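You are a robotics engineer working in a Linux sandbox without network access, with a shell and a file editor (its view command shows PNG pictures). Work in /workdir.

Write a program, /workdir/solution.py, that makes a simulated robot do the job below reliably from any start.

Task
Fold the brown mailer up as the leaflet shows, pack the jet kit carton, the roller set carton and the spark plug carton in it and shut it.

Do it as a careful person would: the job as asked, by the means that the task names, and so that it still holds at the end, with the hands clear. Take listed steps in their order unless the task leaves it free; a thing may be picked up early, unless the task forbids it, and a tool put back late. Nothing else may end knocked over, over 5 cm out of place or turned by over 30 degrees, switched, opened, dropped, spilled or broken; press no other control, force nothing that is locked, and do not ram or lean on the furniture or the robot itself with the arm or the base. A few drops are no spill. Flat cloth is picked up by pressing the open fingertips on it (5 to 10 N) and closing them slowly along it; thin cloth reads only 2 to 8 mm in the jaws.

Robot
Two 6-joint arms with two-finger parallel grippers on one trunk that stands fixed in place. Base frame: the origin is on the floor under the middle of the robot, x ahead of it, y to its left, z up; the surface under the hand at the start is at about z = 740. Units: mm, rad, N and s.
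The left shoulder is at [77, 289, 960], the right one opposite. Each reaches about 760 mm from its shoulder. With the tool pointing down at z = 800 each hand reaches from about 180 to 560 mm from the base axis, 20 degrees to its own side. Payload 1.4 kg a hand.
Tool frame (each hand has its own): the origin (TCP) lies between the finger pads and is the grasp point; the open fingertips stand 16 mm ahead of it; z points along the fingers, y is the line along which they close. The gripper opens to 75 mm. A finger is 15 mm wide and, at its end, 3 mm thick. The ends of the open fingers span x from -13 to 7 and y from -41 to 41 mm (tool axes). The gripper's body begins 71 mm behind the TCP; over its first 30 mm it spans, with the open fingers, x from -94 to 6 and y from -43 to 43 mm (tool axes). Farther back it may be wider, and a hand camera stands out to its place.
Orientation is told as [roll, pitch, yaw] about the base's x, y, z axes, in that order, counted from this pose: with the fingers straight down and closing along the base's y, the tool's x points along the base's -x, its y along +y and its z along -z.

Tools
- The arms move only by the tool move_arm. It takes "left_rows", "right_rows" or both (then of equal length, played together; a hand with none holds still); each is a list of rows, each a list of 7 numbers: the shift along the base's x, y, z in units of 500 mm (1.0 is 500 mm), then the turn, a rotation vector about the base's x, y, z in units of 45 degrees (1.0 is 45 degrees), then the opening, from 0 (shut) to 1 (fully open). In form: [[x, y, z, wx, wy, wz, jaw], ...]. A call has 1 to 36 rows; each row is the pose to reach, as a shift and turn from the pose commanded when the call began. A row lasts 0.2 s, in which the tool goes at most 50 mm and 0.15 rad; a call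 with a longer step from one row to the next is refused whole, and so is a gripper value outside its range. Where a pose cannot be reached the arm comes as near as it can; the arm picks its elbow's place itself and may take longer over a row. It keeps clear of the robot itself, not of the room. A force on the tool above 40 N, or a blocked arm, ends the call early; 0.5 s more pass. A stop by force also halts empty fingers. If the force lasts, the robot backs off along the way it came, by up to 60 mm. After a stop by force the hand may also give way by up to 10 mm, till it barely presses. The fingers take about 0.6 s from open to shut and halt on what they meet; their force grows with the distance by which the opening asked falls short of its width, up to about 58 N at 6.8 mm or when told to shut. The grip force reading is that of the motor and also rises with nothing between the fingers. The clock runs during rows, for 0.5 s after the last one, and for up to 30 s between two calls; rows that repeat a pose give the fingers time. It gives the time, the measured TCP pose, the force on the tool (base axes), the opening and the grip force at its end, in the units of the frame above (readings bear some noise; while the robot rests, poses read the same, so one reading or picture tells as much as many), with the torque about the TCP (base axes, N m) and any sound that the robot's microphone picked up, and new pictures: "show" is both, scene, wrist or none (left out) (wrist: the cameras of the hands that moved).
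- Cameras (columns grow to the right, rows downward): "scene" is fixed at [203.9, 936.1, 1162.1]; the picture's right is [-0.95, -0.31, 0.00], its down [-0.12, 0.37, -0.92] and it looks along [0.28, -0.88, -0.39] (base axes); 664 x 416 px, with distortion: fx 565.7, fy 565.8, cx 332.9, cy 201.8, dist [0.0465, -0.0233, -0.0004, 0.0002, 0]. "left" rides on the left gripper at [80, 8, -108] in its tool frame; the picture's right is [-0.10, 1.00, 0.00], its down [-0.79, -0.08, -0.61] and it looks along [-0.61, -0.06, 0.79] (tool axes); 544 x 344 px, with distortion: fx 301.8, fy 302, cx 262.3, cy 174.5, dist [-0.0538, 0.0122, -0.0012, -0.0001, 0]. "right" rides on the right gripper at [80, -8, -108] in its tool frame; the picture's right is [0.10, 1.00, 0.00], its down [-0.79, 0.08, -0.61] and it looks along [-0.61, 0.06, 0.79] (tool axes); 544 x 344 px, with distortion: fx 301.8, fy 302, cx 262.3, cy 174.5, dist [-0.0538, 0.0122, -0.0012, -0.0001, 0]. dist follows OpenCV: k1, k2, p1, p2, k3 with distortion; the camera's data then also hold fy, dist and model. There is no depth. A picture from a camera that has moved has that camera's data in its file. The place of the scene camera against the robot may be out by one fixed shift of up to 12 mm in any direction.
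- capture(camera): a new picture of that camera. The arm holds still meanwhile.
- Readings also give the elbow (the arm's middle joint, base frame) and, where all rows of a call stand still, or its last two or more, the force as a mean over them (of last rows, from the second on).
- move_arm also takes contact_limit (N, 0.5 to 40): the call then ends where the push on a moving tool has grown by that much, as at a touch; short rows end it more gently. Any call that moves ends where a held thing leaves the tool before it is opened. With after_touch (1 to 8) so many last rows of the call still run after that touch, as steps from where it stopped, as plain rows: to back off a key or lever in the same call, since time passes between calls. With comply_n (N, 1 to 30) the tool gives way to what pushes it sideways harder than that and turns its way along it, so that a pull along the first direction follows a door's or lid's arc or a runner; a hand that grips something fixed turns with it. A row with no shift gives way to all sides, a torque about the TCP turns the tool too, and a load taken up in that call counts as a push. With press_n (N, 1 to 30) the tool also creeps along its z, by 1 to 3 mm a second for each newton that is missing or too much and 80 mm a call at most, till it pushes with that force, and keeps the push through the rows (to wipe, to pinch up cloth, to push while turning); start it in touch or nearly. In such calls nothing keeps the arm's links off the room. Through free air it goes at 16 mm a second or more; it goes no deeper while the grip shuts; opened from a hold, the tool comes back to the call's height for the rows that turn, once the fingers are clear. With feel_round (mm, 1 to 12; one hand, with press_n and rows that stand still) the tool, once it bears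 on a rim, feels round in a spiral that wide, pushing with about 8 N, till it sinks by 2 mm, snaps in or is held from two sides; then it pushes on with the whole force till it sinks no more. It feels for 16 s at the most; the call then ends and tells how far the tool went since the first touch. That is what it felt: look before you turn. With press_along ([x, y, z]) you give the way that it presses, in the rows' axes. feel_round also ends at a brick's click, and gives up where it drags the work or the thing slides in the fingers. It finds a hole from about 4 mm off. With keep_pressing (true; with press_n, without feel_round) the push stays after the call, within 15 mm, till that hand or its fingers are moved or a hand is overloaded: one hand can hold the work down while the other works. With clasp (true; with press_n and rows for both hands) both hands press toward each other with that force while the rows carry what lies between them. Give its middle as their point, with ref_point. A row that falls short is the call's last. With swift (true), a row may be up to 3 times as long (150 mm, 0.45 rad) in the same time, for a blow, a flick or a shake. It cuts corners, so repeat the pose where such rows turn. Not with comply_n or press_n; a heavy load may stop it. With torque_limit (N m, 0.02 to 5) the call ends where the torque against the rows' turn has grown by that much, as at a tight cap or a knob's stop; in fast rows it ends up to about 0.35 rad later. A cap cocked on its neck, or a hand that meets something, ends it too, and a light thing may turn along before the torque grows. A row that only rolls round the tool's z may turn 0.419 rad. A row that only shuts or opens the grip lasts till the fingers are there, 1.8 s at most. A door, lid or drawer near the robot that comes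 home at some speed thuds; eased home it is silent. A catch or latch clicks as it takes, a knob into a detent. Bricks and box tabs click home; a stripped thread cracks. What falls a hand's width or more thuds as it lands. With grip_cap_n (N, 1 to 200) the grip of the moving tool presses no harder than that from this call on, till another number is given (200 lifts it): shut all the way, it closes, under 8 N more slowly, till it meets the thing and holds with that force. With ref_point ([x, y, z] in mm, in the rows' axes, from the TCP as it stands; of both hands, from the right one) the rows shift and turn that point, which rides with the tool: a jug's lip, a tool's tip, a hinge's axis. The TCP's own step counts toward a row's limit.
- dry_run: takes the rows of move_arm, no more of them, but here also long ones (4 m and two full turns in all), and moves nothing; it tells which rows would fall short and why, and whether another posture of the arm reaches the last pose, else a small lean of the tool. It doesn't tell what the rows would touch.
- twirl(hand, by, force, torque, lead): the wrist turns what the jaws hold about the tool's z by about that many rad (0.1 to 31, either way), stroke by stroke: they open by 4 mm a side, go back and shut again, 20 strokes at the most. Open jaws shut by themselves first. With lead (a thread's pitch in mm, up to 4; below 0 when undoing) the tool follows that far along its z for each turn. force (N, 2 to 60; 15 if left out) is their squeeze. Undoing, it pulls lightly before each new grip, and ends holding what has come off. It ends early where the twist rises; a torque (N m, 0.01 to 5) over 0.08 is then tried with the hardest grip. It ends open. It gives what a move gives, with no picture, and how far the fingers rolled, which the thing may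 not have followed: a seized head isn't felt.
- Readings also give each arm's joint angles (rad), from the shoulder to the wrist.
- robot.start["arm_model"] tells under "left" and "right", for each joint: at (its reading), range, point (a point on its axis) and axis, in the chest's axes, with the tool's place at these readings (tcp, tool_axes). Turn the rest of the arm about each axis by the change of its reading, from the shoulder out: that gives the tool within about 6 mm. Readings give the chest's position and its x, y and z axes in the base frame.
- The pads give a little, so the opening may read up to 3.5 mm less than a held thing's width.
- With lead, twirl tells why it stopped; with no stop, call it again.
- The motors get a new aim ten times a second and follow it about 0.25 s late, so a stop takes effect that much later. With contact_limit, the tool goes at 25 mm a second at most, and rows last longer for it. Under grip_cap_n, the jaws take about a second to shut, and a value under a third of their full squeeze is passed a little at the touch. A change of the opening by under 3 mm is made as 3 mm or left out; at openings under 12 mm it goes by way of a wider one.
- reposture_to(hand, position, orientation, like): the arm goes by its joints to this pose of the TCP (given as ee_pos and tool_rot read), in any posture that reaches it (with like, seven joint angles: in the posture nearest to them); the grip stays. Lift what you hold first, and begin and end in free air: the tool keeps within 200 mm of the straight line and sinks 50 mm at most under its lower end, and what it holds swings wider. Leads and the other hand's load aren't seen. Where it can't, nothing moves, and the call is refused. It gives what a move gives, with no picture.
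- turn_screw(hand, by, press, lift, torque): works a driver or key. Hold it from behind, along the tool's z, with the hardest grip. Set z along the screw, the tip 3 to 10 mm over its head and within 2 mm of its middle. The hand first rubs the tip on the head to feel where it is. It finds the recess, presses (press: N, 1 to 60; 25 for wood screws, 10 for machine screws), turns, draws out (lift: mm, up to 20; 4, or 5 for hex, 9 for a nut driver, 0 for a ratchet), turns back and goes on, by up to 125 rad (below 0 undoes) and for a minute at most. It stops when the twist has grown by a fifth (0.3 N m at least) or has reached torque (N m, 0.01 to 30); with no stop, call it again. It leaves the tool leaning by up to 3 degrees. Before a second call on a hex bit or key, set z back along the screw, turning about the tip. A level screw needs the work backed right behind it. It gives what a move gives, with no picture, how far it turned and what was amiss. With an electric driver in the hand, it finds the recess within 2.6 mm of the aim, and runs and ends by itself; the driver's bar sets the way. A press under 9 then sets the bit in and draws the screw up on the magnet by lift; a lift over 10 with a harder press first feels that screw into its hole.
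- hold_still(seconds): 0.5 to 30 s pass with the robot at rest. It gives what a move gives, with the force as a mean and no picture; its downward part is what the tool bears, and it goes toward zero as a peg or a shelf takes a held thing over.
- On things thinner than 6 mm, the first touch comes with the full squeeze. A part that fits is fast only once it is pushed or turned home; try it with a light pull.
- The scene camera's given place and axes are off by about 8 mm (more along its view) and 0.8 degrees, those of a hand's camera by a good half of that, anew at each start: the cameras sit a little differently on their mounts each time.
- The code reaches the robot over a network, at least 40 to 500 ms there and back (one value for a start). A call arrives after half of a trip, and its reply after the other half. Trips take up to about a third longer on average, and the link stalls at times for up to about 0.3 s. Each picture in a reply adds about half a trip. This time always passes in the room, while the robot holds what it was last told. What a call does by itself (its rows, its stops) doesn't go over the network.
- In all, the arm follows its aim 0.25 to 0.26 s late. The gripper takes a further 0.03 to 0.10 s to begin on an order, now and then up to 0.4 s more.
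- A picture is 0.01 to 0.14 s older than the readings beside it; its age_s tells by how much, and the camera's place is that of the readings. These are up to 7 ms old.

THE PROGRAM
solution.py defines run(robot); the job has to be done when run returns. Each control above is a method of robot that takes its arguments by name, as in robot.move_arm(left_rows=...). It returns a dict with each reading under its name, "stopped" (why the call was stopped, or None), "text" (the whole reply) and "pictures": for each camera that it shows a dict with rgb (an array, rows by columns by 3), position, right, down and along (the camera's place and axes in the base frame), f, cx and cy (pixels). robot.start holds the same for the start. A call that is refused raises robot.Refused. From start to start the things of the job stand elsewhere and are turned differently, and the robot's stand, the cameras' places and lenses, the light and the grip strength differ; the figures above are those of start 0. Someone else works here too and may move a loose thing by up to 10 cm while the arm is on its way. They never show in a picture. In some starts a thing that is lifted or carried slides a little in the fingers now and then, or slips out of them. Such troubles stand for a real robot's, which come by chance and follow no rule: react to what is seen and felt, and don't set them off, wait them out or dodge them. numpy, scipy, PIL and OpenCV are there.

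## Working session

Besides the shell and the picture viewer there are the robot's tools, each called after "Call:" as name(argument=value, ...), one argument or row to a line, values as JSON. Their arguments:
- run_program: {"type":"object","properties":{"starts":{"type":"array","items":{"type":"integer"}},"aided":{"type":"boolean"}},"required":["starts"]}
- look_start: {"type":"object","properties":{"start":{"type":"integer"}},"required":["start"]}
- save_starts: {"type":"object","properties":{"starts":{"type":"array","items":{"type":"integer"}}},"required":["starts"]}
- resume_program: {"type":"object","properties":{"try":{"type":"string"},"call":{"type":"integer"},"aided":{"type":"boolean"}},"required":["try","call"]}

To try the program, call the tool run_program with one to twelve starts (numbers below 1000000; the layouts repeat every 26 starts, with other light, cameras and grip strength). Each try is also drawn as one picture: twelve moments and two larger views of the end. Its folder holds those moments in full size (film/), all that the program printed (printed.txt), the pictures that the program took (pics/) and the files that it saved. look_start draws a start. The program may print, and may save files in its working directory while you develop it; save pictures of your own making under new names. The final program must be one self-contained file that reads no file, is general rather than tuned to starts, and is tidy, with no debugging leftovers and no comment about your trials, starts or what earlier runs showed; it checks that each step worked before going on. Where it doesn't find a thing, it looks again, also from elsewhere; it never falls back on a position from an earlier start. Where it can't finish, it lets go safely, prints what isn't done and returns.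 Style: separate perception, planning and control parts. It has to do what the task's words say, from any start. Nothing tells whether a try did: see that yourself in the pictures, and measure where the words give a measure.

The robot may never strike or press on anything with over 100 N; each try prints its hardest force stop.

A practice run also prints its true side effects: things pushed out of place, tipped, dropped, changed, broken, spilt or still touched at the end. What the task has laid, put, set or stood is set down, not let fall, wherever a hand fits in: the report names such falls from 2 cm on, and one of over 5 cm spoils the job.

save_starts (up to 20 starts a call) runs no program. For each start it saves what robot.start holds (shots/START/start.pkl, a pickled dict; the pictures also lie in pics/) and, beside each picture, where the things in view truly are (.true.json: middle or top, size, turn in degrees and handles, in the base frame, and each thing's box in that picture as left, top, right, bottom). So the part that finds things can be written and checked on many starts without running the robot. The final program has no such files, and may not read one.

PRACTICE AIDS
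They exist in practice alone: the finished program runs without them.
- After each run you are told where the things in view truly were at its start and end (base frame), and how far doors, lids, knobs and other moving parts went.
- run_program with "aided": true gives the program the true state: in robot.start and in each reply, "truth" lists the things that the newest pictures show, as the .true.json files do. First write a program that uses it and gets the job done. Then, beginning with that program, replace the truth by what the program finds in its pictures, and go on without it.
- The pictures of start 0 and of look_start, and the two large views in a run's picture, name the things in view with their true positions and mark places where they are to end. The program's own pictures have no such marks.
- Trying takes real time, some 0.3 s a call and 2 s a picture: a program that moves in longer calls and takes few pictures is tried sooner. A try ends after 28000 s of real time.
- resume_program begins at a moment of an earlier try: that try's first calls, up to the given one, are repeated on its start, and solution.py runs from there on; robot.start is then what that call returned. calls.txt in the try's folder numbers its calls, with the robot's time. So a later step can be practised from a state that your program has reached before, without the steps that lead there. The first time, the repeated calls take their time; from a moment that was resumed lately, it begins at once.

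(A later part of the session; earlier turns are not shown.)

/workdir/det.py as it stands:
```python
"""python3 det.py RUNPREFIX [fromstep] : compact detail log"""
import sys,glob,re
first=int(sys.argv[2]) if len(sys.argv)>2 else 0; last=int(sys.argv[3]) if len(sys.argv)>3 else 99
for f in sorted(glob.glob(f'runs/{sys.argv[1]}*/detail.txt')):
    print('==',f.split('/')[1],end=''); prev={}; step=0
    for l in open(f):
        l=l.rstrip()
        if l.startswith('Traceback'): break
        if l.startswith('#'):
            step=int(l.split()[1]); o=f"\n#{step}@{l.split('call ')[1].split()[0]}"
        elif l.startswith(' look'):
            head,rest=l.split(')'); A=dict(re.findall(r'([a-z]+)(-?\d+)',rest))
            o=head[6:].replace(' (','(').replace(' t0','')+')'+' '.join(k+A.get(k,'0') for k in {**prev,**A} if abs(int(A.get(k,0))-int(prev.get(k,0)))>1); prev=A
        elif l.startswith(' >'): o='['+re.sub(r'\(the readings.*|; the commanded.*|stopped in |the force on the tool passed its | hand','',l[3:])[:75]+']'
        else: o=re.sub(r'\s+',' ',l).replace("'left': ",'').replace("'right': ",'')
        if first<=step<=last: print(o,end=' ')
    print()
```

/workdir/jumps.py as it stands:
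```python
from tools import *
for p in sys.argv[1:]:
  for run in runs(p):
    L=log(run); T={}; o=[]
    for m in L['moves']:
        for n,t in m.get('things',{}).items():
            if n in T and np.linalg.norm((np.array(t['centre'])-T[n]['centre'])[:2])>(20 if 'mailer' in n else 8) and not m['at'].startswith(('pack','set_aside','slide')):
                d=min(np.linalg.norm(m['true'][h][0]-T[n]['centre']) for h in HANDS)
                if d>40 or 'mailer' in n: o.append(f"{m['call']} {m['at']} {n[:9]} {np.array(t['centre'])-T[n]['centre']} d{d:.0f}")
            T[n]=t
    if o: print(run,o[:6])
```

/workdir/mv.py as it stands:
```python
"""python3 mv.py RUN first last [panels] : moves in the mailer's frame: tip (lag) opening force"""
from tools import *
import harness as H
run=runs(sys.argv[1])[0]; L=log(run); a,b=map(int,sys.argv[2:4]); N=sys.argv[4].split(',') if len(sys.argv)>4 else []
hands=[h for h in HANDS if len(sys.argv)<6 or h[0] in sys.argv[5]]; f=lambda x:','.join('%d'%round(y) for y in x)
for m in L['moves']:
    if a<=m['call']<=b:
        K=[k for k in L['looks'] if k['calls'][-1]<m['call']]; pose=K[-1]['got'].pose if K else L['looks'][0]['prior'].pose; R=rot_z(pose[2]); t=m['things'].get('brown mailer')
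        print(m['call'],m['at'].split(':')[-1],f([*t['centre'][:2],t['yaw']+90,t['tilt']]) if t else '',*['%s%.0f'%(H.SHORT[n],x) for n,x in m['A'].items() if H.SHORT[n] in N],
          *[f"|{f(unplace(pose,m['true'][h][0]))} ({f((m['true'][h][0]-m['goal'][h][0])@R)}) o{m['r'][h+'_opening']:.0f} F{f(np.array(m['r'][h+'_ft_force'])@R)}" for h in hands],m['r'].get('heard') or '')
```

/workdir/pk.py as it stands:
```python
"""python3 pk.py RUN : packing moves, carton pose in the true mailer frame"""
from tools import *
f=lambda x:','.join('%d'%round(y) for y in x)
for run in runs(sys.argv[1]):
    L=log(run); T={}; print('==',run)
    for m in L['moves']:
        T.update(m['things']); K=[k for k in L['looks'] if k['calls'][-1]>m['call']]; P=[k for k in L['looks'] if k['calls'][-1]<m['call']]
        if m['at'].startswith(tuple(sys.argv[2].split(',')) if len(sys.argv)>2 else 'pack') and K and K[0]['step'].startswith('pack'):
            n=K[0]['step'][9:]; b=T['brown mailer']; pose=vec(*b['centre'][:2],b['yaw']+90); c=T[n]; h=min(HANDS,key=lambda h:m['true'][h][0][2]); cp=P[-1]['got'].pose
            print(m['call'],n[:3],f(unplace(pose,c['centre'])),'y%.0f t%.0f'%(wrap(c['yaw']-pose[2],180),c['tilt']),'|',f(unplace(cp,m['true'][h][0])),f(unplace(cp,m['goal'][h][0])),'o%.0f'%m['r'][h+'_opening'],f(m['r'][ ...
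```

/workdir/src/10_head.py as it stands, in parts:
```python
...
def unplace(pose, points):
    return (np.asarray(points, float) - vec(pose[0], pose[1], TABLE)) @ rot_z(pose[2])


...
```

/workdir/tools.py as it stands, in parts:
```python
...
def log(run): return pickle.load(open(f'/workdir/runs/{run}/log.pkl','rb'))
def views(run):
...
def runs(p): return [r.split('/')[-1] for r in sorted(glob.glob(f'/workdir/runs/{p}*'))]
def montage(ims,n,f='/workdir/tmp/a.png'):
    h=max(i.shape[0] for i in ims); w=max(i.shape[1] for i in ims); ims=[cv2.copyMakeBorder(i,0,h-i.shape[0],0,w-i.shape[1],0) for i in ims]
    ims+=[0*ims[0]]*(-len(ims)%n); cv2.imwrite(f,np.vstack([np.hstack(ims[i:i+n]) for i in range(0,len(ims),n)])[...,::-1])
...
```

Call:
run_program(
  starts=[79,82,87,91,94,100],
  aided=true,
)

```text
start 79: the program ran to its end; ended at 1059 s after 551 calls; force stops 0; side effects: none; picture: runs/058_start79/film.png
truly, at the start (base frame, mm): brown mailer middle [381.0, 19.0, 741.0], turned -68.0 degrees; jet kit carton middle [373.0, 427.0, 748.0], turned 38.0 degrees; brown mailer inside top [385.0, 20.0, 743.0], turned -68.0 degrees; roller set carton middle [454.0, -273.0, 749.0], turned -180.0 degrees; spark plug carton middle [317.0, -219.0, 750.0], turned -152.0 degrees; brown mailer right front ear middle [340.0, -136.0, 741.0], turned to -0.0 degrees (shut 90.0, open 0.0); brown mailer front wall middle [291.0, -18.0, 741.0], turned to 0.0 degrees (shut 90.0, open 0.0); brown mailer right outer wall middle [434.0, -111.0, 741.0], turned to 0.0 degrees (shut 90.0, open 0.0); brown mailer right wall top middle [449.0, -148.0, 741.0], turned to 0.0 degrees (shut 90.0, open 0.0); brown mailer right inner wall middle [464.0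, -184.0, 741.0], turned to 0.0 degrees (shut 90.0, open 0.0); brown mailer left front ear middle [244.0, 101.0, 741.0], turned to -0.0 degrees (shut 90.0, open 0.0); brown mailer left outer wall middle [329.0, 149.0, 741.0], turned to 0.0 degrees (shut 90.0, open 0.0); brown mailer left wall top middle [314.0, 186.0, 741.0], turned to 0.0 degrees (shut 90.0, open 0.0); brown mailer right back ear middle [519.0, -63.0, 741.0], turned to 0.0 degrees (shut 90.0, open 0.0); brown mailer left inner wall middle [299.0, 222.0, 741.0], turned to 0.0 degrees (shut 90.0, open 0.0); brown mailer back wall middle [472.0, 56.0, 741.0], turned to -0.0 degrees (shut 90.0, open 0.0)
truly, at the end (base frame, mm): brown mailer right wall top middle [326.0, -121.0, 815.0], turned to 81.5 degrees (shut 90.0, open 0.0); brown mailer right outer wall middle [326.0, -124.0, 778.0], turned to 89.7 degrees (shut 90.0, open 0.0); brown mailer right inner wall middle [326.0, -117.0, 780.0], turned to 97.9 degrees (shut 90.0, open 0.0); brown mailer right lid wing middle [327.0, -109.0, 785.0], turned to 98.0 degrees (shut 90.0, open 0.0); brown mailer left wall top middle [321.0, 79.0, 815.0], turned to 82.3 degrees (shut 90.0, open 0.0); brown mailer left outer wall middle [321.0, 83.0, 778.0], turned to 89.7 degrees (shut 90.0, open 0.0); brown mailer left front ear middle [287.0, 78.0, 777.0], turned to 89.6 degrees (shut 90.0, open 0.0); brown mailer left inner wall middle [321.0, 75.0, 779.0], turned to 97.1 degrees (shut 90.0, open 0.0); brown mailer left lid wing middle [323.0, 68.0, 785.0], turned to 97.2 degrees (shut 90.0, open 0.0); brown mailer lid middle [324.0, -21.0, 812.0], turned to 91.3 degrees (shut 90.0, open 0.0); brown mailer front wall middle [262.0, -22.0, 778.0], turned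 to 89.4 degrees (shut 90.0, open 0.0); brown mailer tuck flap middle [265.0, -22.0, 777.0], turned to 88.4 degrees (shut 90.0, open 0.0); brown mailer back wall middle [385.0, -19.0, 778.0], turned to 90.9 degrees (shut 90.0, open 0.0)
truly, parts that move: brown mailer right front ear turns from 90 (shut) to 0 (open) degrees: -0 at the start, -27.9 to 149.3 on the way, 89.6 at the end; brown mailer front wall turns from 90 (shut) to 0 (open) degrees: 0 at the start, 0 to 147 on the way, 89.4 at the end; brown mailer right outer wall turns from 90 (shut) to 0 (open) degrees: 0 at the start, 0 to 90.4 on the way, 89.7 at the end; brown mailer right wall top turns from 90 (shut) to 0 (open) degrees: 0 at the start, 0 to 98.8 on the way, 81.5 at the end; brown mailer right inner wall turns from 90 (shut) to 0 (open) degrees: 0 at the start, 0 to 101.4 on the way, 97.9 at the end; brown mailer left front ear turns from 90 (shut) to 0 (open) degrees: -0 at the start, -27.9 to 151 on the way, 89.6 at the end; brown mailer left outer wall turns from 90 (shut) to 0 (open) degrees: 0 at the start, 0 to 90.3 on the way, 89.7 at the end; brown mailer left wall top turns from 90 (shut) to 0 (open) degrees: 0 at the start, 0 to 98.9 on the way, 82.3 at the end
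ALL DONE
t 1058.9 calls 551 cpu 19 MB 200

start 82: the program ran to its end; ended at 983 s after 552 calls; force stops 0; side effects: none; picture: runs/058_start82/film.png
truly, at the start (base frame, mm): brown mailer middle [417.0, 199.0, 741.0], turned -98.0 degrees; jet kit carton middle [346.0, 499.0, 748.0], turned -97.0 degrees; brown mailer inside top [421.0, 199.0, 743.0], turned -98.0 degrees; roller set carton middle [513.0, -182.0, 749.0], turned -138.0 degrees; spark plug carton middle [356.0, -268.0, 750.0], turned 0.0 degrees; brown mailer front wall middle [321.0, 213.0, 741.0], turned to 0.0 degrees (shut 90.0, open 0.0); brown mailer right inner wall middle [387.0, -18.0, 741.0], turned to 0.0 degrees (shut 90.0, open 0.0); brown mailer right front ear middle [304.0, 86.0, 741.0], turned to -0.0 degrees (shut 90.0, open 0.0); brown mailer right wall top middle [392.0, 21.0, 741.0], turned to 0.0 degrees (shut 90.0, open 0.0); brown mailer left front ear middle [339.0, 339.0, 741.0], turned to -0.0 degrees (shut 90.0, open 0.0); brown mailer right outer wall middle [398.0, 61.0, 741.0], turned to 0.0 degrees (shut 90.0, open 0.0); brown mailer left outer wall middle [437.0, 338.0, 741.0], turned to 0.0 degrees (shut 90.0, open 0.0); brown mailer left wall top middle [442.0, 377.0, 741.0], turned to 0.0 degrees (shut 90.0, open 0.0); brown mailer left inner wall middle [448.0, 416.0, 741.0], turned to 0.0 degrees (shut 90.0, open 0.0); brown mailer right back ear middle [495.0, 60.0, 741.0], turned to 0.0 degrees (shut 90.0, open 0.0); brown mailer back wall middle [515.0, 186.0, 741.0], turned to -0.0 degrees (shut 90.0, open 0.0)
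truly, at the end (base frame, mm): brown mailer left wall top middle [322.0, 127.0, 815.0], turned to 82.9 degrees (shut 90.0, open 0.0); brown mailer right wall top middle [306.0, -73.0, 815.0], turned to 84.1 degrees (shut 90.0, open 0.0); brown mailer left front ear middle [287.0, 129.0, 777.0], turned to 89.6 degrees (shut 90.0, open 0.0); brown mailer left outer wall middle [322.0, 130.0, 778.0], turned to 89.7 degrees (shut 90.0, open 0.0); brown mailer left inner wall middle [321.0, 123.0, 779.0], turned to 96.5 degrees (shut 90.0, open 0.0); brown mailer left lid wing middle [322.0, 116.0, 785.0], turned to 96.4 degrees (shut 90.0, open 0.0); brown mailer right outer wall middle [306.0, -76.0, 778.0], turned to 89.7 degrees (shut 90.0, open 0.0); brown mailer right inner wall middle [307.0, -69.0, 779.0], turned to 95.3 degrees (shut 90.0, open 0.0); brown mailer right lid wing middle [309.0, -61.0, 785.0], turned to 98.6 degrees (shut 90.0, open 0.0); brown mailer lid middle [315.0, 27.0, 812.0], turned to 91.4 degrees (shut 90.0, open 0.0); brown mailer front wall middle [252.0, 32.0, 778.0], turned to 89.4 degrees (shut 90.0, open 0.0); brown mailer tuck flap middle [255.0, 31.0, 777.0], turned to 88.2 degrees (shut 90.0, open 0.0); brown mailer back wall middle [375.0, 22.0, 778.0], turned to 90.8 degrees (shut 90.0, open 0.0)
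truly, parts that move: brown mailer front wall turns from 90 (shut) to 0 (open) degrees: 0 at the start, 0 to 145.1 on the way, 89.4 at the end; brown mailer right inner wall turns from 90 (shut) to 0 (open) degrees: 0 at the start, 0 to 109.6 on the way, 95.3 at the end; brown mailer right front ear turns from 90 (shut) to 0 (open) degrees: -0 at the start, -23.6 to 148.7 on the way, 89.6 at the end; brown mailer right wall top turns from 90 (shut) to 0 (open) degrees: 0 at the start, -0.1 to 98.1 on the way, 84.1 at the end; brown mailer left front ear turns from 90 (shut) to 0 (open) degrees: -0 at the start, -23.6 to 149.4 on the way, 89.6 at the end; brown mailer right outer wall turns from 90 (shut) to 0 (open) degrees: 0 at the start, 0 to 90.4 on the way, 89.7 at the end; brown mailer left outer wall turns from 90 (shut) to 0 (open) degrees: 0 at the start, 0 to 90.3 on the way, 89.7 at the end; brown mailer left wall top turns from 90 (shut) to 0 (open) degrees: 0 at the start, 0 to 99.1 on the way, 82.9 at the end
ALL DONE
t 982.8 calls 552 cpu 18 MB 198

start 87: the program ran to its end; ended at 25 s after 25 calls; force stops 0; side effects: none; picture: runs/058_start87/film.png
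truly, at the start (base frame, mm): brown mailer middle [327.0, 144.0, 741.0], turned -121.0 degrees; jet kit carton middle [300.0, 447.0, 748.0], turned 141.0 degrees; brown mailer inside top [331.0, 142.0, 743.0], turned -121.0 degrees; roller set carton middle [396.0, -222.0, 749.0], turned -117.0 degrees; spark plug carton middle [232.0, -219.0, 750.0], turned -122.0 degrees; brown mailer left front ear middle [310.0, 303.0, 741.0], turned to -0.0 degrees (shut 90.0, open 0.0); brown mailer left outer wall middle [400.0, 264.0, 741.0], turned to 0.0 degrees (shut 90.0, open 0.0); brown mailer left wall top middle [420.0, 298.0, 741.0], turned to 0.0 degrees (shut 90.0, open 0.0); brown mailer right wall top middle [235.0, -10.0, 741.0], turned to 0.0 degrees (shut 90.0, open 0.0); brown mailer front wall middle [244.0, 194.0, 741.0], turned to 0.0 degrees (shut 90.0, open 0.0); brown mailer right inner wall middle [215.0, -44.0, 741.0], turned to 0.0 degrees (shut 90.0, open 0.0); brown mailer right outer wall middle [255.0, 24.0, 741.0], turned to 0.0 degrees (shut 90.0, open 0.0); brown mailer left inner wall middle [440.0, 332.0, 741.0], turned to 0.0 degrees (shut 90.0, open 0.0); brown mailer right back ear middle [345.0, -15.0, 741.0], turned to 0.0 degrees (shut 90.0, open 0.0); brown mailer left back ear middle [476.0, 204.0, 741.0], turned to 0.0 degrees (shut 90.0, open 0.0); brown mailer right front ear middle [179.0, 84.0, 741.0], turned to -0.0 degrees (shut 90.0, open 0.0)
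truly, at the end (base frame, mm): brown mailer middle [327.0, 144.0, 741.0], turned -121.0 degrees; jet kit carton middle [300.0, 447.0, 748.0], turned 141.0 degrees; brown mailer inside top [331.0, 142.0, 743.0], turned -121.0 degrees; roller set carton middle [396.0, -222.0, 749.0], turned -117.0 degrees; spark plug carton middle [232.0, -219.0, 750.0], turned -122.0 degrees; brown mailer front wall middle [244.0, 194.0, 741.0], turned to 0.0 degrees (shut 90.0, open 0.0); brown mailer left front ear middle [310.0, 303.0, 741.0], turned to -0.0 degrees (shut 90.0, open 0.0); brown mailer right front ear middle [179.0, 84.0, 741.0], turned to -0.0 degrees (shut 90.0, open 0.0); brown mailer left outer wall middle [400.0, 264.0, 741.0], turned to 0.0 degrees (shut 90.0, open 0.0); brown mailer left wall top middle [420.0, 298.0, 741.0], turned to 0.0 degrees (shut 90.0, open 0.0); brown mailer right outer wall middle [255.0, 24.0, 741.0], turned to 0.0 degrees (shut 90.0, open 0.0); brown mailer left inner wall middle [440.0, 332.0, 741.0], turned to 0.0 degrees (shut 90.0, open 0.0); brown mailer right wall top middle [235.0, -10.0, 741.0], turned to 0.0 degrees (shut 90.0, open 0.0); brown mailer back wall middle [412.0, 93.0, 741.0], turned to -0.0 degrees (shut 90.0, open 0.0); brown mailer left back ear middle [476.0, 204.0, 741.0], turned to 0.0 degrees (shut 90.0, open 0.0); brown mailer right inner wall middle [215.0, -44.0, 741.0], turned to 0.0 degrees (shut 90.0, open 0.0)
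truly, parts that move: brown mailer left front ear turns from 90 (shut) to 0 (open) degrees: -0 at the start, -0 to -0 on the way, -0 at the end; brown mailer left outer wall turns from 90 (shut) to 0 (open) degrees: 0 at the start, 0 to 0 on the way, 0 at the end; brown mailer left wall top turns from 90 (shut) to 0 (open) degrees: 0 at the start, 0 to 0 on the way, 0 at the end; brown mailer right wall top turns from 90 (shut) to 0 (open) degrees: 0 at the start, 0 to 0 on the way, 0 at the end; brown mailer front wall turns from 90 (shut) to 0 (open) degrees: 0 at the start, 0 to 0 on the way, 0 at the end; brown mailer right inner wall turns from 90 (shut) to 0 (open) degrees: 0 at the start, 0 to 0 on the way, 0 at the end; brown mailer right outer wall turns from 90 (shut) to 0 (open) degrees: 0 at the start, 0 to 0 on the way, 0 at the end; brown mailer left inner wall turns from 90 (shut) to 0 (open) degrees: 0 at the start, 0 to 0 on the way, 0 at the end
ERROR 0 find the mailer and the cartons ews = [View(camera, self.motion.reading).register(self.arms, self.scene_camera) for camera in CAMERAS]
             ~~~~^^^^^^^^^^^^^^^^^^^^^^^^^^^^^
  File "/workdir/main.py", line 352, in __init__
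    picture = reading["pictures"][camera]
              ~~~~~~~~~~~~~~~~~~~^^^^^^^^
KeyError: 'left'

t 24.6 calls 25 cpu 1 MB 123

start 91: the program ran to its end; ended at 1659 s after 1012 calls; force stops 0; side effects: none; picture: runs/058_start91/film.png
truly, at the start (base frame, mm): brown mailer middle [418.0, 111.0, 741.0], turned -123.0 degrees; jet kit carton middle [360.0, 397.0, 748.0], turned 14.0 degrees; brown mailer inside top [421.0, 109.0, 743.0], turned -123.0 degrees; roller set carton middle [461.0, -269.0, 749.0], turned 139.0 degrees; spark plug carton middle [313.0, -285.0, 750.0], turned 125.0 degrees; brown mailer front wall middle [336.0, 164.0, 741.0], turned to 0.0 degrees (shut 90.0, open 0.0); brown mailer right inner wall middle [298.0, -73.0, 741.0], turned to 0.0 degrees (shut 90.0, open 0.0); brown mailer right wall top middle [319.0, -40.0, 741.0], turned to 0.0 degrees (shut 90.0, open 0.0); brown mailer left front ear middle [406.0, 271.0, 741.0], turned to -0.0 degrees (shut 90.0, open 0.0); brown mailer right outer wall middle [341.0, -6.0, 741.0], turned to 0.0 degrees (shut 90.0, open 0.0); brown mailer right back ear middle [429.0, -49.0, 741.0], turned to 0.0 degrees (shut 90.0, open 0.0); brown mailer left outer wall middle [494.0, 228.0, 741.0], turned to 0.0 degrees (shut 90.0, open 0.0); brown mailer right front ear middle [267.0, 57.0, 741.0], turned to -0.0 degrees (shut 90.0, open 0.0); brown mailer left wall top middle [516.0, 261.0, 741.0], turned to 0.0 degrees (shut 90.0, open 0.0); brown mailer right lid wing middle [515.0, -96.0, 741.0], turned to 0.0 degrees (shut 90.0, open 0.0); brown mailer back wall middle [500.0, 57.0, 741.0], turned to -0.0 degrees (shut 90.0, open 0.0)
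truly, at the end (base frame, mm): brown mailer middle [329.0, -22.0, 741.0], turned -105.0 degrees; brown mailer right wall top middle [304.0, -119.0, 815.0], turned to 84.5 degrees (shut 90.0, open 0.0); brown mailer left wall top middle [354.0, 75.0, 815.0], turned to 82.1 degrees (shut 90.0, open 0.0); brown mailer right outer wall middle [303.0, -122.0, 778.0], turned to 89.7 degrees (shut 90.0, open 0.0); brown mailer right inner wall middle [305.0, -115.0, 779.0], turned to 94.9 degrees (shut 90.0, open 0.0); brown mailer right lid wing middle [308.0, -108.0, 785.0], turned to 97.8 degrees (shut 90.0, open 0.0); brown mailer left front ear middle [321.0, 84.0, 777.0], turned to 89.7 degrees (shut 90.0, open 0.0); brown mailer left outer wall middle [355.0, 78.0, 778.0], turned to 89.7 degrees (shut 90.0, open 0.0); brown mailer left lid wing middle [354.0, 67.0, 785.0], turned to 89.2 degrees (shut 90.0, open 0.0); brown mailer left inner wall middle [353.0, 71.0, 779.0], turned to 97.2 degrees (shut 90.0, open 0.0); brown mailer lid middle [329.0, -22.0, 812.0], turned to 91.2 degrees (shut 90.0, open 0.0); brown mailer back wall middle [388.0, -37.0, 778.0], turned to 91.0 degrees (shut 90.0, open 0.0); brown mailer front wall middle [269.0, -6.0, 778.0], turned to 89.3 degrees (shut 90.0, open 0.0); brown mailer tuck flap middle [272.0, -7.0, 777.0], turned to 88.4 degrees (shut 90.0, open 0.0)
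truly, parts that move: brown mailer front wall turns from 90 (shut) to 0 (open) degrees: 0 at the start, 0 to 147 on the way, 89.3 at the end; brown mailer right inner wall turns from 90 (shut) to 0 (open) degrees: 0 at the start, -0.2 to 108.1 on the way, 94.9 at the end; brown mailer right wall top turns from 90 (shut) to 0 (open) degrees: 0 at the start, -0.1 to 99.4 on the way, 84.5 at the end; brown mailer left front ear turns from 90 (shut) to 0 (open) degrees: -0 at the start, -27.9 to 166.9 on the way, 89.7 at the end; brown mailer right outer wall turns from 90 (shut) to 0 (open) degrees: 0 at the start, 0 to 90.4 on the way, 89.7 at the end; brown mailer right back ear turns from 90 (shut) to 0 (open) degrees: 0 at the start, 0 to 157.2 on the way, 89.5 at the end; brown mailer left outer wall turns from 90 (shut) to 0 (open) degrees: 0 at the start, 0 to 90.3 on the way, 89.7 at the end; brown mailer right front ear turns from 90 (shut) to 0 (open) degrees: -0 at the start, -27.9 to 150.4 on the way, 89.6 at the end
ALL DONE
t 1658.7 calls 1012 cpu 28 MB 205

start 94: the program ran to its end; ended at 74 s after 42 calls; force stops 0; side effects: none; picture: runs/058_start94/film.png
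truly, at the start (base frame, mm): brown mailer middle [358.0, 6.0, 741.0], turned -52.0 degrees; jet kit carton middle [383.0, 313.0, 748.0], turned -104.0 degrees; brown mailer inside top [361.0, 8.0, 743.0], turned -52.0 degrees; roller set carton middle [496.0, -426.0, 749.0], turned 13.0 degrees; spark plug carton middle [366.0, -331.0, 750.0], turned -104.0 degrees; brown mailer right front ear middle [361.0, -154.0, 741.0], turned to -0.0 degrees (shut 90.0, open 0.0); brown mailer left outer wall middle [271.0, 115.0, 741.0], turned to 0.0 degrees (shut 90.0, open 0.0); brown mailer left front ear middle [203.0, 45.0, 741.0], turned to -0.0 degrees (shut 90.0, open 0.0); brown mailer left wall top middle [246.0, 146.0, 741.0], turned to 0.0 degrees (shut 90.0, open 0.0); brown mailer left inner wall middle [221.0, 177.0, 741.0], turned to 0.0 degrees (shut 90.0, open 0.0); brown mailer left back ear middle [354.0, 166.0, 741.0], turned to 0.0 degrees (shut 90.0, open 0.0); brown mailer right wall top middle [469.0, -135.0, 741.0], turned to 0.0 degrees (shut 90.0, open 0.0); brown mailer right outer wall middle [445.0, -104.0, 741.0], turned to 0.0 degrees (shut 90.0, open 0.0); brown mailer front wall middle [281.0, -55.0, 741.0], turned to 0.0 degrees (shut 90.0, open 0.0); brown mailer right inner wall middle [494.0, -166.0, 741.0], turned to 0.0 degrees (shut 90.0, open 0.0); brown mailer back wall middle [434.0, 67.0, 741.0], turned to -0.0 degrees (shut 90.0, open 0.0)
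truly, at the end (base frame, mm): brown mailer middle [358.0, 6.0, 741.0], turned -52.0 degrees; jet kit carton middle [383.0, 313.0, 748.0], turned -104.0 degrees; brown mailer inside top [361.0, 8.0, 743.0], turned -52.0 degrees; roller set carton middle [496.0, -426.0, 749.0], turned 13.0 degrees; spark plug carton middle [366.0, -331.0, 750.0], turned -104.0 degrees; brown mailer left inner wall middle [221.0, 177.0, 741.0], turned to 0.0 degrees (shut 90.0, open 0.0); brown mailer left back ear middle [354.0, 166.0, 741.0], turned to 0.0 degrees (shut 90.0, open 0.0); brown mailer right front ear middle [361.0, -154.0, 741.0], turned to -0.0 degrees (shut 90.0, open 0.0); brown mailer left lid wing middle [436.0, 220.0, 741.0], turned to 0.0 degrees (shut 90.0, open 0.0); brown mailer left wall top middle [246.0, 146.0, 741.0], turned to 0.0 degrees (shut 90.0, open 0.0); brown mailer left outer wall middle [271.0, 115.0, 741.0], turned to 0.0 degrees (shut 90.0, open 0.0); brown mailer right inner wall middle [494.0, -166.0, 741.0], turned to 0.0 degrees (shut 90.0, open 0.0); brown mailer right wall top middle [469.0, -135.0, 741.0], turned to 0.0 degrees (shut 90.0, open 0.0); brown mailer front wall middle [281.0, -55.0, 741.0], turned to 0.0 degrees (shut 90.0, open 0.0); brown mailer right outer wall middle [445.0, -104.0, 741.0], turned to 0.0 degrees (shut 90.0, open 0.0); brown mailer back wall middle [434.0, 67.0, 741.0], turned to -0.0 degrees (shut 90.0, open 0.0)
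truly, parts that move: brown mailer right front ear turns from 90 (shut) to 0 (open) degrees: -0 at the start, -0 to -0 on the way, -0 at the end; brown mailer left outer wall turns from 90 (shut) to 0 (open) degrees: 0 at the start, 0 to 0 on the way, 0 at the end; brown mailer left front ear turns from 90 (shut) to 0 (open) degrees: -0 at the start, -0 to -0 on the way, -0 at the end; brown mailer left wall top turns from 90 (shut) to 0 (open) degrees: 0 at the start, 0 to 0 on the way, 0 at the end; brown mailer left inner wall turns from 90 (shut) to 0 (open) degrees: 0 at the start, 0 to 0 on the way, 0 at the end; brown mailer left back ear turns from 90 (shut) to 0 (open) degrees: 0 at the start, 0 to 0 on the way, 0 at the end; brown mailer right wall top turns from 90 (shut) to 0 (open) degrees: 0 at the start, 0 to 0 on the way, 0 at the end; brown mailer right outer wall turns from 90 (shut) to 0 (open) degrees: 0 at the start, 0 to 0 on the way, 0 at the end
ERROR 0 find the mailer and the cartons ews = [View(camera, self.motion.reading).register(self.arms, self.scene_camera) for camera in CAMERAS]
             ~~~~^^^^^^^^^^^^^^^^^^^^^^^^^^^^^
  File "/workdir/main.py", line 352, in __init__
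    picture = reading["pictures"][camera]
              ~~~~~~~~~~~~~~~~~~~^^^^^^^^
KeyError: 'left'

t 74.3 calls 42 cpu 3 MB 132

start 100: the program ran to its end; ended at 1112 s after 562 calls; force stops 0; side effects: none; picture: runs/058_start100/film.png
truly, at the start (base frame, mm): brown mailer middle [341.0, -11.0, 741.0], turned -71.0 degrees; jet kit carton middle [371.0, 304.0, 748.0], turned 23.0 degrees; brown mailer inside top [345.0, -10.0, 743.0], turned -71.0 degrees; roller set carton middle [452.0, -387.0, 749.0], turned 151.0 degrees; spark plug carton middle [329.0, -368.0, 750.0], turned -143.0 degrees; brown mailer left outer wall middle [296.0, 121.0, 741.0], turned to 0.0 degrees (shut 90.0, open 0.0); brown mailer left wall top middle [283.0, 159.0, 741.0], turned to 0.0 degrees (shut 90.0, open 0.0); brown mailer left back ear middle [391.0, 141.0, 741.0], turned to 0.0 degrees (shut 90.0, open 0.0); brown mailer right front ear middle [291.0, -163.0, 741.0], turned to -0.0 degrees (shut 90.0, open 0.0); brown mailer right inner wall middle [412.0, -218.0, 741.0], turned to 0.0 degrees (shut 90.0, open 0.0); brown mailer right wall top middle [400.0, -181.0, 741.0], turned to 0.0 degrees (shut 90.0, open 0.0); brown mailer left inner wall middle [270.0, 196.0, 741.0], turned to 0.0 degrees (shut 90.0, open 0.0); brown mailer left front ear middle [208.0, 78.0, 741.0], turned to -0.0 degrees (shut 90.0, open 0.0); brown mailer right outer wall middle [387.0, -143.0, 741.0], turned to 0.0 degrees (shut 90.0, open 0.0); brown mailer back wall middle [434.0, 21.0, 741.0], turned to -0.0 degrees (shut 90.0, open 0.0); brown mailer front wall middle [249.0, -43.0, 741.0], turned to 0.0 degrees (shut 90.0, open 0.0)
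truly, at the end (base frame, mm): brown mailer left wall top middle [291.0, 138.0, 815.0], turned to 83.1 degrees (shut 90.0, open 0.0); brown mailer left outer wall middle [290.0, 141.0, 778.0], turned to 89.7 degrees (shut 90.0, open 0.0); brown mailer left lid wing middle [294.0, 127.0, 785.0], turned to 96.1 degrees (shut 90.0, open 0.0); brown mailer left inner wall middle [292.0, 134.0, 779.0], turned to 96.3 degrees (shut 90.0, open 0.0); brown mailer left front ear middle [257.0, 132.0, 777.0], turned to 89.6 degrees (shut 90.0, open 0.0); brown mailer right wall top middle [328.0, -59.0, 815.0], turned to 87.7 degrees (shut 90.0, open 0.0); brown mailer lid middle [310.0, 40.0, 812.0], turned to 91.3 degrees (shut 90.0, open 0.0); brown mailer right front ear middle [295.0, -65.0, 777.0], turned to 89.5 degrees (shut 90.0, open 0.0); brown mailer right outer wall middle [329.0, -62.0, 778.0], turned to 89.6 degrees (shut 90.0, open 0.0); brown mailer right inner wall middle [328.0, -55.0, 779.0], turned to 91.8 degrees (shut 90.0, open 0.0); brown mailer right lid wing middle [328.0, -47.0, 785.0], turned to 97.7 degrees (shut 90.0, open 0.0); brown mailer back wall middle [369.0, 51.0, 778.0], turned to 90.8 degrees (shut 90.0, open 0.0); brown mailer tuck flap middle [252.0, 29.0, 777.0], turned to 88.3 degrees (shut 90.0, open 0.0); brown mailer front wall middle [249.0, 28.0, 778.0], turned to 89.3 degrees (shut 90.0, open 0.0)
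truly, parts that move: brown mailer left outer wall turns from 90 (shut) to 0 (open) degrees: 0 at the start, 0 to 90.3 on the way, 89.7 at the end; brown mailer left wall top turns from 90 (shut) to 0 (open) degrees: 0 at the start, 0 to 99.5 on the way, 83.1 at the end; brown mailer left back ear turns from 90 (shut) to 0 (open) degrees: 0 at the start, -0.8 to 161.5 on the way, 89.6 at the end; brown mailer right front ear turns from 90 (shut) to 0 (open) degrees: -0 at the start, -30.4 to 148.5 on the way, 89.5 at the end; brown mailer right inner wall turns from 90 (shut) to 0 (open) degrees: 0 at the start, 0 to 109.6 on the way, 91.8 at the end; brown mailer right wall top turns from 90 (shut) to 0 (open) degrees: 0 at the start, 0 to 98.4 on the way, 87.7 at the end; brown mailer left inner wall turns from 90 (shut) to 0 (open) degrees: 0 at the start, 0 to 109.9 on the way, 96.3 at the end; brown mailer left front ear turns from 90 (shut) to 0 (open) degrees: -0 at the start, -30.4 to 149.3 on the way, 89.6 at the end
ALL DONE
t 1111.7 calls 562 cpu 19 MB 202
```

```bash
cd /workdir; for s in 87 94; do grep -v "^ *File\|^  " runs/058_start$s/detail.txt | cut -c1-220 | head -8; done; sed -i "s/elif l.startswith(' >'): o=/elif 'left the tool' in l: continue\n        elif l.startswith('packed'): o='packed'+l.split(']')[0][7:].replace('  ',' ')+']'\n        elif l.startswith(' >'): o=/" det.py; python3 det.py 058_start91 | cut -c1-900
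```

```text
# 0 find the mailer and the cartons call 0 t 0.0
 > 7 calibrate:1219 left hand out of reach, : row 10 (row 10: the arm would meet the robot's body; short by 12.0 mm and 0.052 rad)
 > 9 calibrate:1219 left hand out of reach, : row 1 (row 1: the arm would meet the robot's body; short by 13.0 mm and 0.122 rad)
 > 10 calibrate:1219 left hand out of reach, : row 1 (row 1: the arm would meet the robot's body; short by 9.0 mm and 0.105 rad)
 > 11 calibrate:1219 left hand out of reach, : row 1 (row 1: the arm would meet the robot's body; short by 9.0 mm and 0.105 rad)
 > 12 calibrate:1219 left hand out of reach, : row 1 (row 1: the arm would meet the robot's body; short by 8.0 mm and 0.105 rad)
 > 13 calibrate:1219 left hand out of reach, : row 1 (row 1: the arm would meet the robot's body; short by 8.0 mm and 0.105 rad)
 > 14 calibrate:1219 left hand out of reach, : row 1 (row 1: the arm would meet the robot's body; short by 8.0 mm and 0.105 rad)
# 0 find the mailer and the cartons call 0 t 0.0
RETRY the cameras do not see the blank well enough
Traceback (most recent call last):
KeyError: 'left'

== 058_start91
#0@0 cal [395.1 130.9 -29.9] [417.7 110.6 -33.2] miss 0.59 [15] {2, 2} 
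#1@50 grip roller set right 30 43.7 76(387 54 -11.9) 86(386 26 -4.4) 98(387 23 -3.2) cal [387.6 22.1 -3.2] [403.5 3.2 -6.4] miss 0.69 [15, 16] {2, 2} 
#2@136 166(389 23 -3.9 t14)fw39 bw15 180(389 23 -3.9 t15)fw87 lfe-13 rfe-13 
#3@180 197(389 22 -4.3 t15)lbe92 
#4@197 214(390 23 -3.7 t13)rbe93 
#5@214 230(391 25 -3.4 t14)lfe99 
#6@230 246(393 23 -3.5 t11)rfe89 
#7@246 253(392 23 -3.4) 264(396 24 -4.7)bw25 lbe90 274(396 22 -5.6)fw92 bw67 279(393 24 -4.9 t19)fw86 bw21 lfe97 286(393 24 -5.0) 297(391 24 -4.7)fw88 bw27 307(394 23 -6.0 t-0)fw92 bw70 312(389 24 -5.0 t23)fw86 bw23 319(389 24 -5.1) 329(392 24 -6.6 t-0)fw89 bw68 334(388 26 -6.0 t23)fw86 bw24 341(388 26 -6.0) 351(389 25 -7.2 t-0)fw89 bw67 356(388 27 -6.8 t23)fw85 bw24 RETRY the back wall does not come up 364(388 27 -6.8 t23) 371(387 27 -6.8) 381(389 26 -7.9 t-0)fw89 bw68 386(392 26 -6.3 t21)fw86 bw24 393(391 26 -6.3) 403(394 26 -7.7 t-0)fw90 bw67 408(390 27 -6.9 t22)fw86 bw24 lfe92 415(389 28 -6.9) 425(391 27 -7.8 t-0)fw90 bw68 430(390 29 -6.3 t22)fw85 bw24 437(389 29 -6.3) 447(390 29 -7.1 t-0)fw89 bw68 452(387 28 -6.3 t24)fw85 bw24 RETRY the back wall does not come up 460(387 28 -6.3 t24) 467(386 28 -6.3) 477(388 27 -7.4 t-0)fw89 bw69 482(389 29 -6.5 t24)fw86 bw25 489(389 29 -6.5) 499(38
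#8@659 671(403 39 -8.5)row48 [686 roll_side_wall:1601 heard: click, click] 693(406 35 -8.8)lfe89 rfe90 rbe90 row90 rwt84 riw95 
#9@693 708(405 35 -7.8)low50 lwt8 [721 roll_side_wall:1600 heard: click, click] 728(407 34 -8.5 t-0)low90 lwt82 liw98 
#10@728 grip jet kit left 25 45.2 745(407 34 -8.5)bw89 packed[13. 49.5 1. ] 
#11@745 grip roller set right 30 43.4 763(407 34 -8.5 t-0) packed[ 12.4 -46.3  1. ] 
#12@763 grip spark plug right 30 23.4 779(407 34 -8.5 t-0) packed[12.5 2.  1. ] 
#13@779 795(407 34 -8.0)l-11 t68 
#14@795 813(414 29 -9.9)bw91 l-8 lw59 [819 crease_wing:1782 left out of reach, : row 1 (row 1: joint 4 at its end ] [820 crease_wing:1782 left out of reach, : row 1 (row 1: joint 4 at its end ] [821 crease_wing:1782 left out of reach, : row 2 (row 2: joint 4 at its end ] [822 crease_wing:1782 left out of reach, : row 1 (row 1: joint 4 at its end ] [823 crease_wing:1782 left out of reach, : row 2 (row 2: joint 4 at its end ] [824 crease_wing:1782 left out of reach, : row 1 (row 1: joint 4 at its end ] [825 crease_wing:1782 left out of reach, : row 1 (row 1: joint 4 at its end ] [826 crease_wing:1784 left out of reach, : row 1 (row 1: joint 4 at its end ] [827 crease_wing:1784 left out of reach, : row 1 (row 1: joint 4 at its end ] [828 crease_wing:1784 left out of reach, : row 3 (row 3: joint 4 at its end ] [829 crease_wing:1784 left out of reach, : row 1 (row 1: joint 4 at its end ] [830
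#15@876 894(416 28 -10.3)t59 rw98 
#16@894 962(314 -7 -11.6 t-0)l14 t54 RETRY the lid does not stay shut 970(314 -7 -11.6) 1011(315 -7 -11.3 t-0)bw91 l91 t88 lw89 
```

```bash
cd /workdir; python3 det.py 058_start91 7 7 | tail -c 500; python3 mv.py 058_start91 254 272 bw,lbe,rbe,lfe l; for s in 79 82 100; do python3 det.py 058_start$s 7 | cut -c1-330| grep -v "^#1[012]"; done
```

```text
25 533(390 30 -6.8) 543(390 30 -7.8 t-1)fw87 bw76 548(393 31 -6.1 t-5)fw91 bw69 low2 553(391 34 -6.7 t25)fw87 bw27 low0 RETRY the back wall does not come up 561(391 34 -6.8 t25) 568(390 34 -6.8) 578(393 34 -7.6 t-0)fw89 bw73 583(393 35 -5.7 t25)fw86 bw28 lfe87 590(392 35 -5.7) 600(395 35 -7.2 t-0)bw78 605(397 35 -6.5)bw30 610(397 34 -6.1 t26) 617(397 34 -6.2) 627(400 34 -7.9)bw84 632(398 33 -8.5 t-0) 637(401 34 -7.7 t-3)fw92 bw75 642(398 37 -9.5)fw88 bw34 649(398 37 -9.5) 659(399 35 -10.3)bw87 
254 1476 408,4,-7,0 lfe99 rbe93 bw14 lbe92 |73,103,116 (-2,3,1) o38 F-3,1,0 
255 1477 408,4,-7,0 lfe99 rbe93 bw14 lbe92 |99,101,44 (0,1,5) o38 F1,0,1 
256 1478 409,4,-7,0 lfe99 rbe93 bw14 lbe91 |99,105,44 (0,5,5) o2 F2,0,1 
257 1482 412,4,-8,1 lfe99 rbe93 bw63 lbe90 |34,96,41 (-10,-4,-12) o2 F2,-3,15 
259 1491 411,4,-8,0 lfe99 rbe93 bw40 lbe90 |58,100,48 (-10,0,-6) o2 F-3,1,1 
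260 1496 412,4,-8,0 lfe99 rbe93 bw25 lbe90 |40,101,126 (2,1,1) o32 F3,-1,0 
261 1182 412,4,-8,0 lfe99 rbe93 bw25 lbe90 |-69,116,234 (-2,2,0) o75 F1,0,-1 
265 1476 412,4,-8,0 lfe98 rbe93 bw25 lbe90 |66,101,123 (0,1,2) o38 F-1,0,1 
266 1477 412,4,-8,0 lfe98 rbe93 bw25 lbe90 |91,101,48 (0,1,1) o38 F-8,3,0 
267 1478 413,3,-9,0 lfe98 rbe93 bw26 lbe91 |92,105,48 (1,5,2) o2 F0,1,1 
268 1482 413,3,-9,2 lfe99 rbe93 bw67 lbe89 |30,95,42 (-5,-5,-6) o2 F-1,-1,20 
269 1513 413,3,-9,2 lfe99 rbe93 bw67 lbe89 |30,95,43 (-5,-5,-6) o2 F0,-2,18 
270 1513 413,3,-9,2 lfe99 rbe93 bw67 lbe89 |30,95,43 (-5,-5,-6) o2 F1,-1,18 
271 1182 413,3,-9,2 lfe99 rbe93 bw67 lbe89 |30,95,43 (-5,-5,-6) o2 F-1,-2,18 
== 058_start79
#7@240 247(386 1 3.2 t-0) 258(390 1 1.8)bw34 lbe91 268(391 1 1.6)bw90 
#8@268 280(393 1 1.5)row50 rwt8 [289 roll_side_wall:1595 heard: click, click] 298(396 5 0.6 t-0)lbe92 rfe90 rbe90 row90 rwt80 riw99 
#9@298 313(395 5 1.2)low50 lwt8 [327 roll_side_wall:1600 heard: click, click] 334(399 4 0.4)lbe90 low90 lwt82 riw98 liw97 
#13@385 401(400 4 0.8)l-9 t66 
#14@401 419(402 4 1.0)lw98 
#15@419 437(402 4 0.8)l-5 rw98 
#16@437 506(322 -23 0.9)l18 t53 RETRY the lid does not stay shut 514(322 -23 0.9) 550(322 -24 1.0 t-0)l91 t88 
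== 058_start82
#7@232 239(406 56 -3.9) 250(407 56 -4.5)bw34 lbe90 260(409 56 -5.0)bw90 
#8@260 272(410 56 -4.9)row48 [284 roll_side_wall:1601 heard: click, click] 291(409 59 -6.3)fw88 rfe90 rbe90 row90 rwt84 riw95 
#9@291 306(408 59 -5.6)low50 [319 roll_side_wall:1601 heard: click, click] 325(410 58 -6.0)lfe90 lbe90 low90 lwt81 liw98 
#13@376 392(411 58 -5.3)l-10 t67 
#14@392 410(412 58 -4.8)lw97 
#15@410 428(409 57 -5.2)rw99 
#16@428 499(317 18 -6.5)l13 t57 liw96 RETRY the lid does not stay shut 507(317 18 -6.6) 551(316 16 -7.1 t-0)bw91 l91 t88 
== 058_start100
#7@236 243(377 100 12.3) 254(379 101 11.8)bw35 lbe90 264(379 100 11.7)bw90 
#8@264 276(380 101 11.6)row48 rwt8 [289 roll_side_wall:1600 heard: click, click] 297(380 104 10.0)lbe92 rfe90 rbe90 row90 rwt88 riw91 
#9@297 312(379 103 10.5)low49 [326 roll_side_wall:1601 heard: click, click] 333(383 103 10.0)lfe90 lbe90 low90 lwt82 liw97 
#13@383 401(383 102 9.8)t60 
#14@401 419(385 103 10.4)lw96 
#15@419 437(382 101 9.1)rw98 
#16@437 510(298 40 8.7)t55 l13 RETRY the lid does not stay shut 518(298 40 8.7) 561(301 40 10.2 t-0)bw91 l91 t88 
```

```bash
cd /workdir; cat > vw.py <<'EOF'
"""python3 vw.py RUN call,call [cols] [crop x0,y0,x1,y1] [scale]"""
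from tools import *
C=[int(c) for c in sys.argv[2].split(',')]; V={v.d['call']:v for v in views(runs(sys.argv[1])[0]) if v.d['call'] in C}
ims=[V[c].d['pic']['rgb'] for c in C]
if len(sys.argv)>4 and sys.argv[4]!='-': a,b,c,d=map(int,sys.argv[4].split(',')); ims=[i[b:d,a:c] for i in ims]
if len(sys.argv)>5: s=float(sys.argv[5]); ims=[cv2.resize(i,None,fx=s,fy=s,interpolation=cv2.INTER_CUBIC if s>1 else cv2.INTER_AREA) for i in ims]
montage(ims,int(sys.argv[3]) if len(sys.argv)>3 else 2)
EOF
python3 vw.py 058_start91 269,270,271 3; python3 - <<'EOF'
from tools import *
for run in runs('058')+runs('057'):
    L=log(run); o=[]
    for m in L['moves']:
        if m['at'].startswith('turn_back') and m['r']['left_opening']<5 and len(o)<4:
            pose=[k for k in L['looks'] if k['calls'][-1]<m['call']][-1]['got'].pose; R=m['true']['left'][1]
            o.append('bw%.0f %s p%.0f F%.0f'%(m['A'].get('back wall',-1),unplace(pose,m['true']['left'][0]).round().astype(int),np.degrees(np.arccos(-R[2,2])),m['r']['left_ft_force'][2])); g=m['r']['left_grip_force']
    if o: print(run[9:],'g%.0f'%g,*o[1:],sep='|')
EOF
```

```text
100|g60|bw78 [ 40 101  50] p65 F15|bw35 [ 84 101  52] p3 F0|bw90 [ 30 101  46] p57 F14
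79|g54|bw77 [ 41 100  52] p65 F14|bw34 [ 85 100  53] p3 F1|bw90 [ 28 100  46] p58 F14
82|g50|bw77 [ 40 103  52] p66 F16|bw34 [84 99 54] p3 F0|bw90 [ 30 102  46] p58 F14
91|g60|bw63 [34 96 41] p62 F15|bw26 [ 92 105  48] p4 F1|bw67 [30 95 42] p64 F20
54|g51|bw76 [ 41 103  48] p65 F11|bw34 [ 85 101  50] p3 F1|bw90 [ 32 102  45] p59 F9
60|g50|bw76 [ 41 101  48] p65 F13|bw34 [ 83 100  48] p3 F0|bw89 [29 99 41] p57 F9
64|g53|bw77 [39 99 45] p64 F12|bw34 [85 99 52] p3 F0|bw89 [ 29 101  45] p58 F15
71|g52|bw77 [ 39 101  50] p65 F18|bw34 [85 99 52] p3 F1|bw90 [30 99 46] p58 F15
78|g58|bw77 [ 39 102  51] p65 F17|bw34 [ 84 100  54] p3 F0|bw90 [ 28 102  46] p58 F15
85|g55|bw77 [ 38 100  46] p65 F10|bw34 [ 84 100  52] p3 F1|bw90 [ 28 101  46] p58 F14Traceback (most recent call last):
  File "/workdir/vw.py", line 4, in <module>
    ims=[V[c].d['pic']['rgb'] for c in C]
         ~^^^
KeyError: 269
```

View /workdir/tmp/a.png

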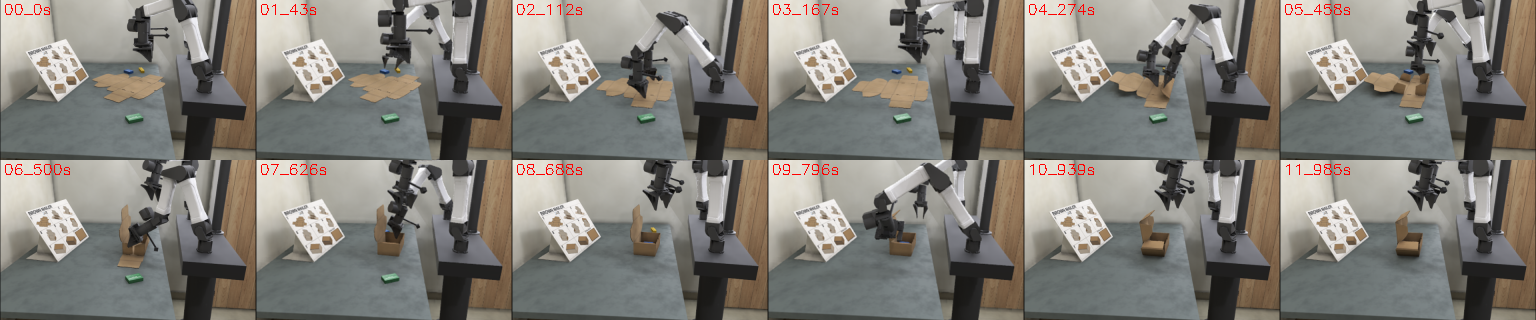

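```bash
cd /workdir; python3 - <<'EOF'
from tools import *
V={v.d['call']:v.d['pic']['rgb'] for v in views('058_start91') if 270<v.d['call']<276}
montage([V[272],cv2.resize(V[274][80:330,170:540],None,fx=1.38,fy=1.38,interpolation=cv2.INTER_CUBIC)],2)
EOF
python3 pk.py 058_start91 carrying,pack | head -9; python3 mv.py 058_start91 783 789 t,l r;  python3 mv.py 058_start79 389 395 t,l r
```

```text
== 058_start91
735 jet -146,361,36 y25 t1 | -148,360,32 -144,362,36 o45 1,0,-3
736 jet -15,192,47 y0 t0 | -17,190,42 -15,190,45 o45 -4,3,0
737 jet -1,39,78 y-1 t0 | -1,37,74 3,36,78 o45 -6,3,0
738 jet 1,38,12 y-1 t0 | -1,36,7 3,36,8 o45 0,0,3
739 jet 1,38,11 y-1 t0 | 0,35,7 3,36,8 o54 0,1,0
740 jet 2,56,11 y-4 t0 | 2,52,14 3,51,15 o54 3,-2,-1
741 jet 2,56,11 y-4 t0 | -15,37,120 -12,36,125 o54 -1,1,-1
752 rol 87,-386,33 y1 t1 | 79,-386,28 88,-387,36 o43 -2,1,0
783 1750 423,14,-12,0 l-0 t0 |69,-117,294 (2,2,3) o45 F-7,-1,-4 
784 1751 423,14,-12,0 l-0 t0 |68,-50,231 (2,2,6) o45 F0,-1,2 
785 1752 423,14,-12,0 l-1 t0 |68,-50,228 (2,2,4) o2 F-1,0,0 
786 1753 424,14,-11,0 l-25 t115 |96,-54,179 (4,-2,-1) o2 F-4,-1,3 
788 1755 424,14,-11,0 l-13 t73 |65,-51,209 (3,1,2) o2 F-1,-2,0 
789 1757 424,14,-11,0 l-11 t68 |7,-120,249 (5,3,4) o38 F2,2,-2 
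389 1750 401,7,1,0 l-0 t0 |65,-117,291 (2,3,-1) o45 F6,0,3 
390 1751 401,7,1,0 l-0 t0 |64,-51,225 (1,1,1) o45 F1,0,1 
391 1752 401,7,1,0 l0 t-0 |64,-50,224 (1,2,0) o2 F-2,0,0 
392 1753 402,8,1,0 l-21 t113 |95,-54,185 (3,-2,4) o2 F-3,-2,3 
394 1755 402,8,1,0 l-10 t70 |63,-51,209 (2,1,1) o2 F-3,0,0 
395 1757 402,8,1,0 l-9 t66 |3,-119,245 (2,4,0) o38 F4,2,0 
```

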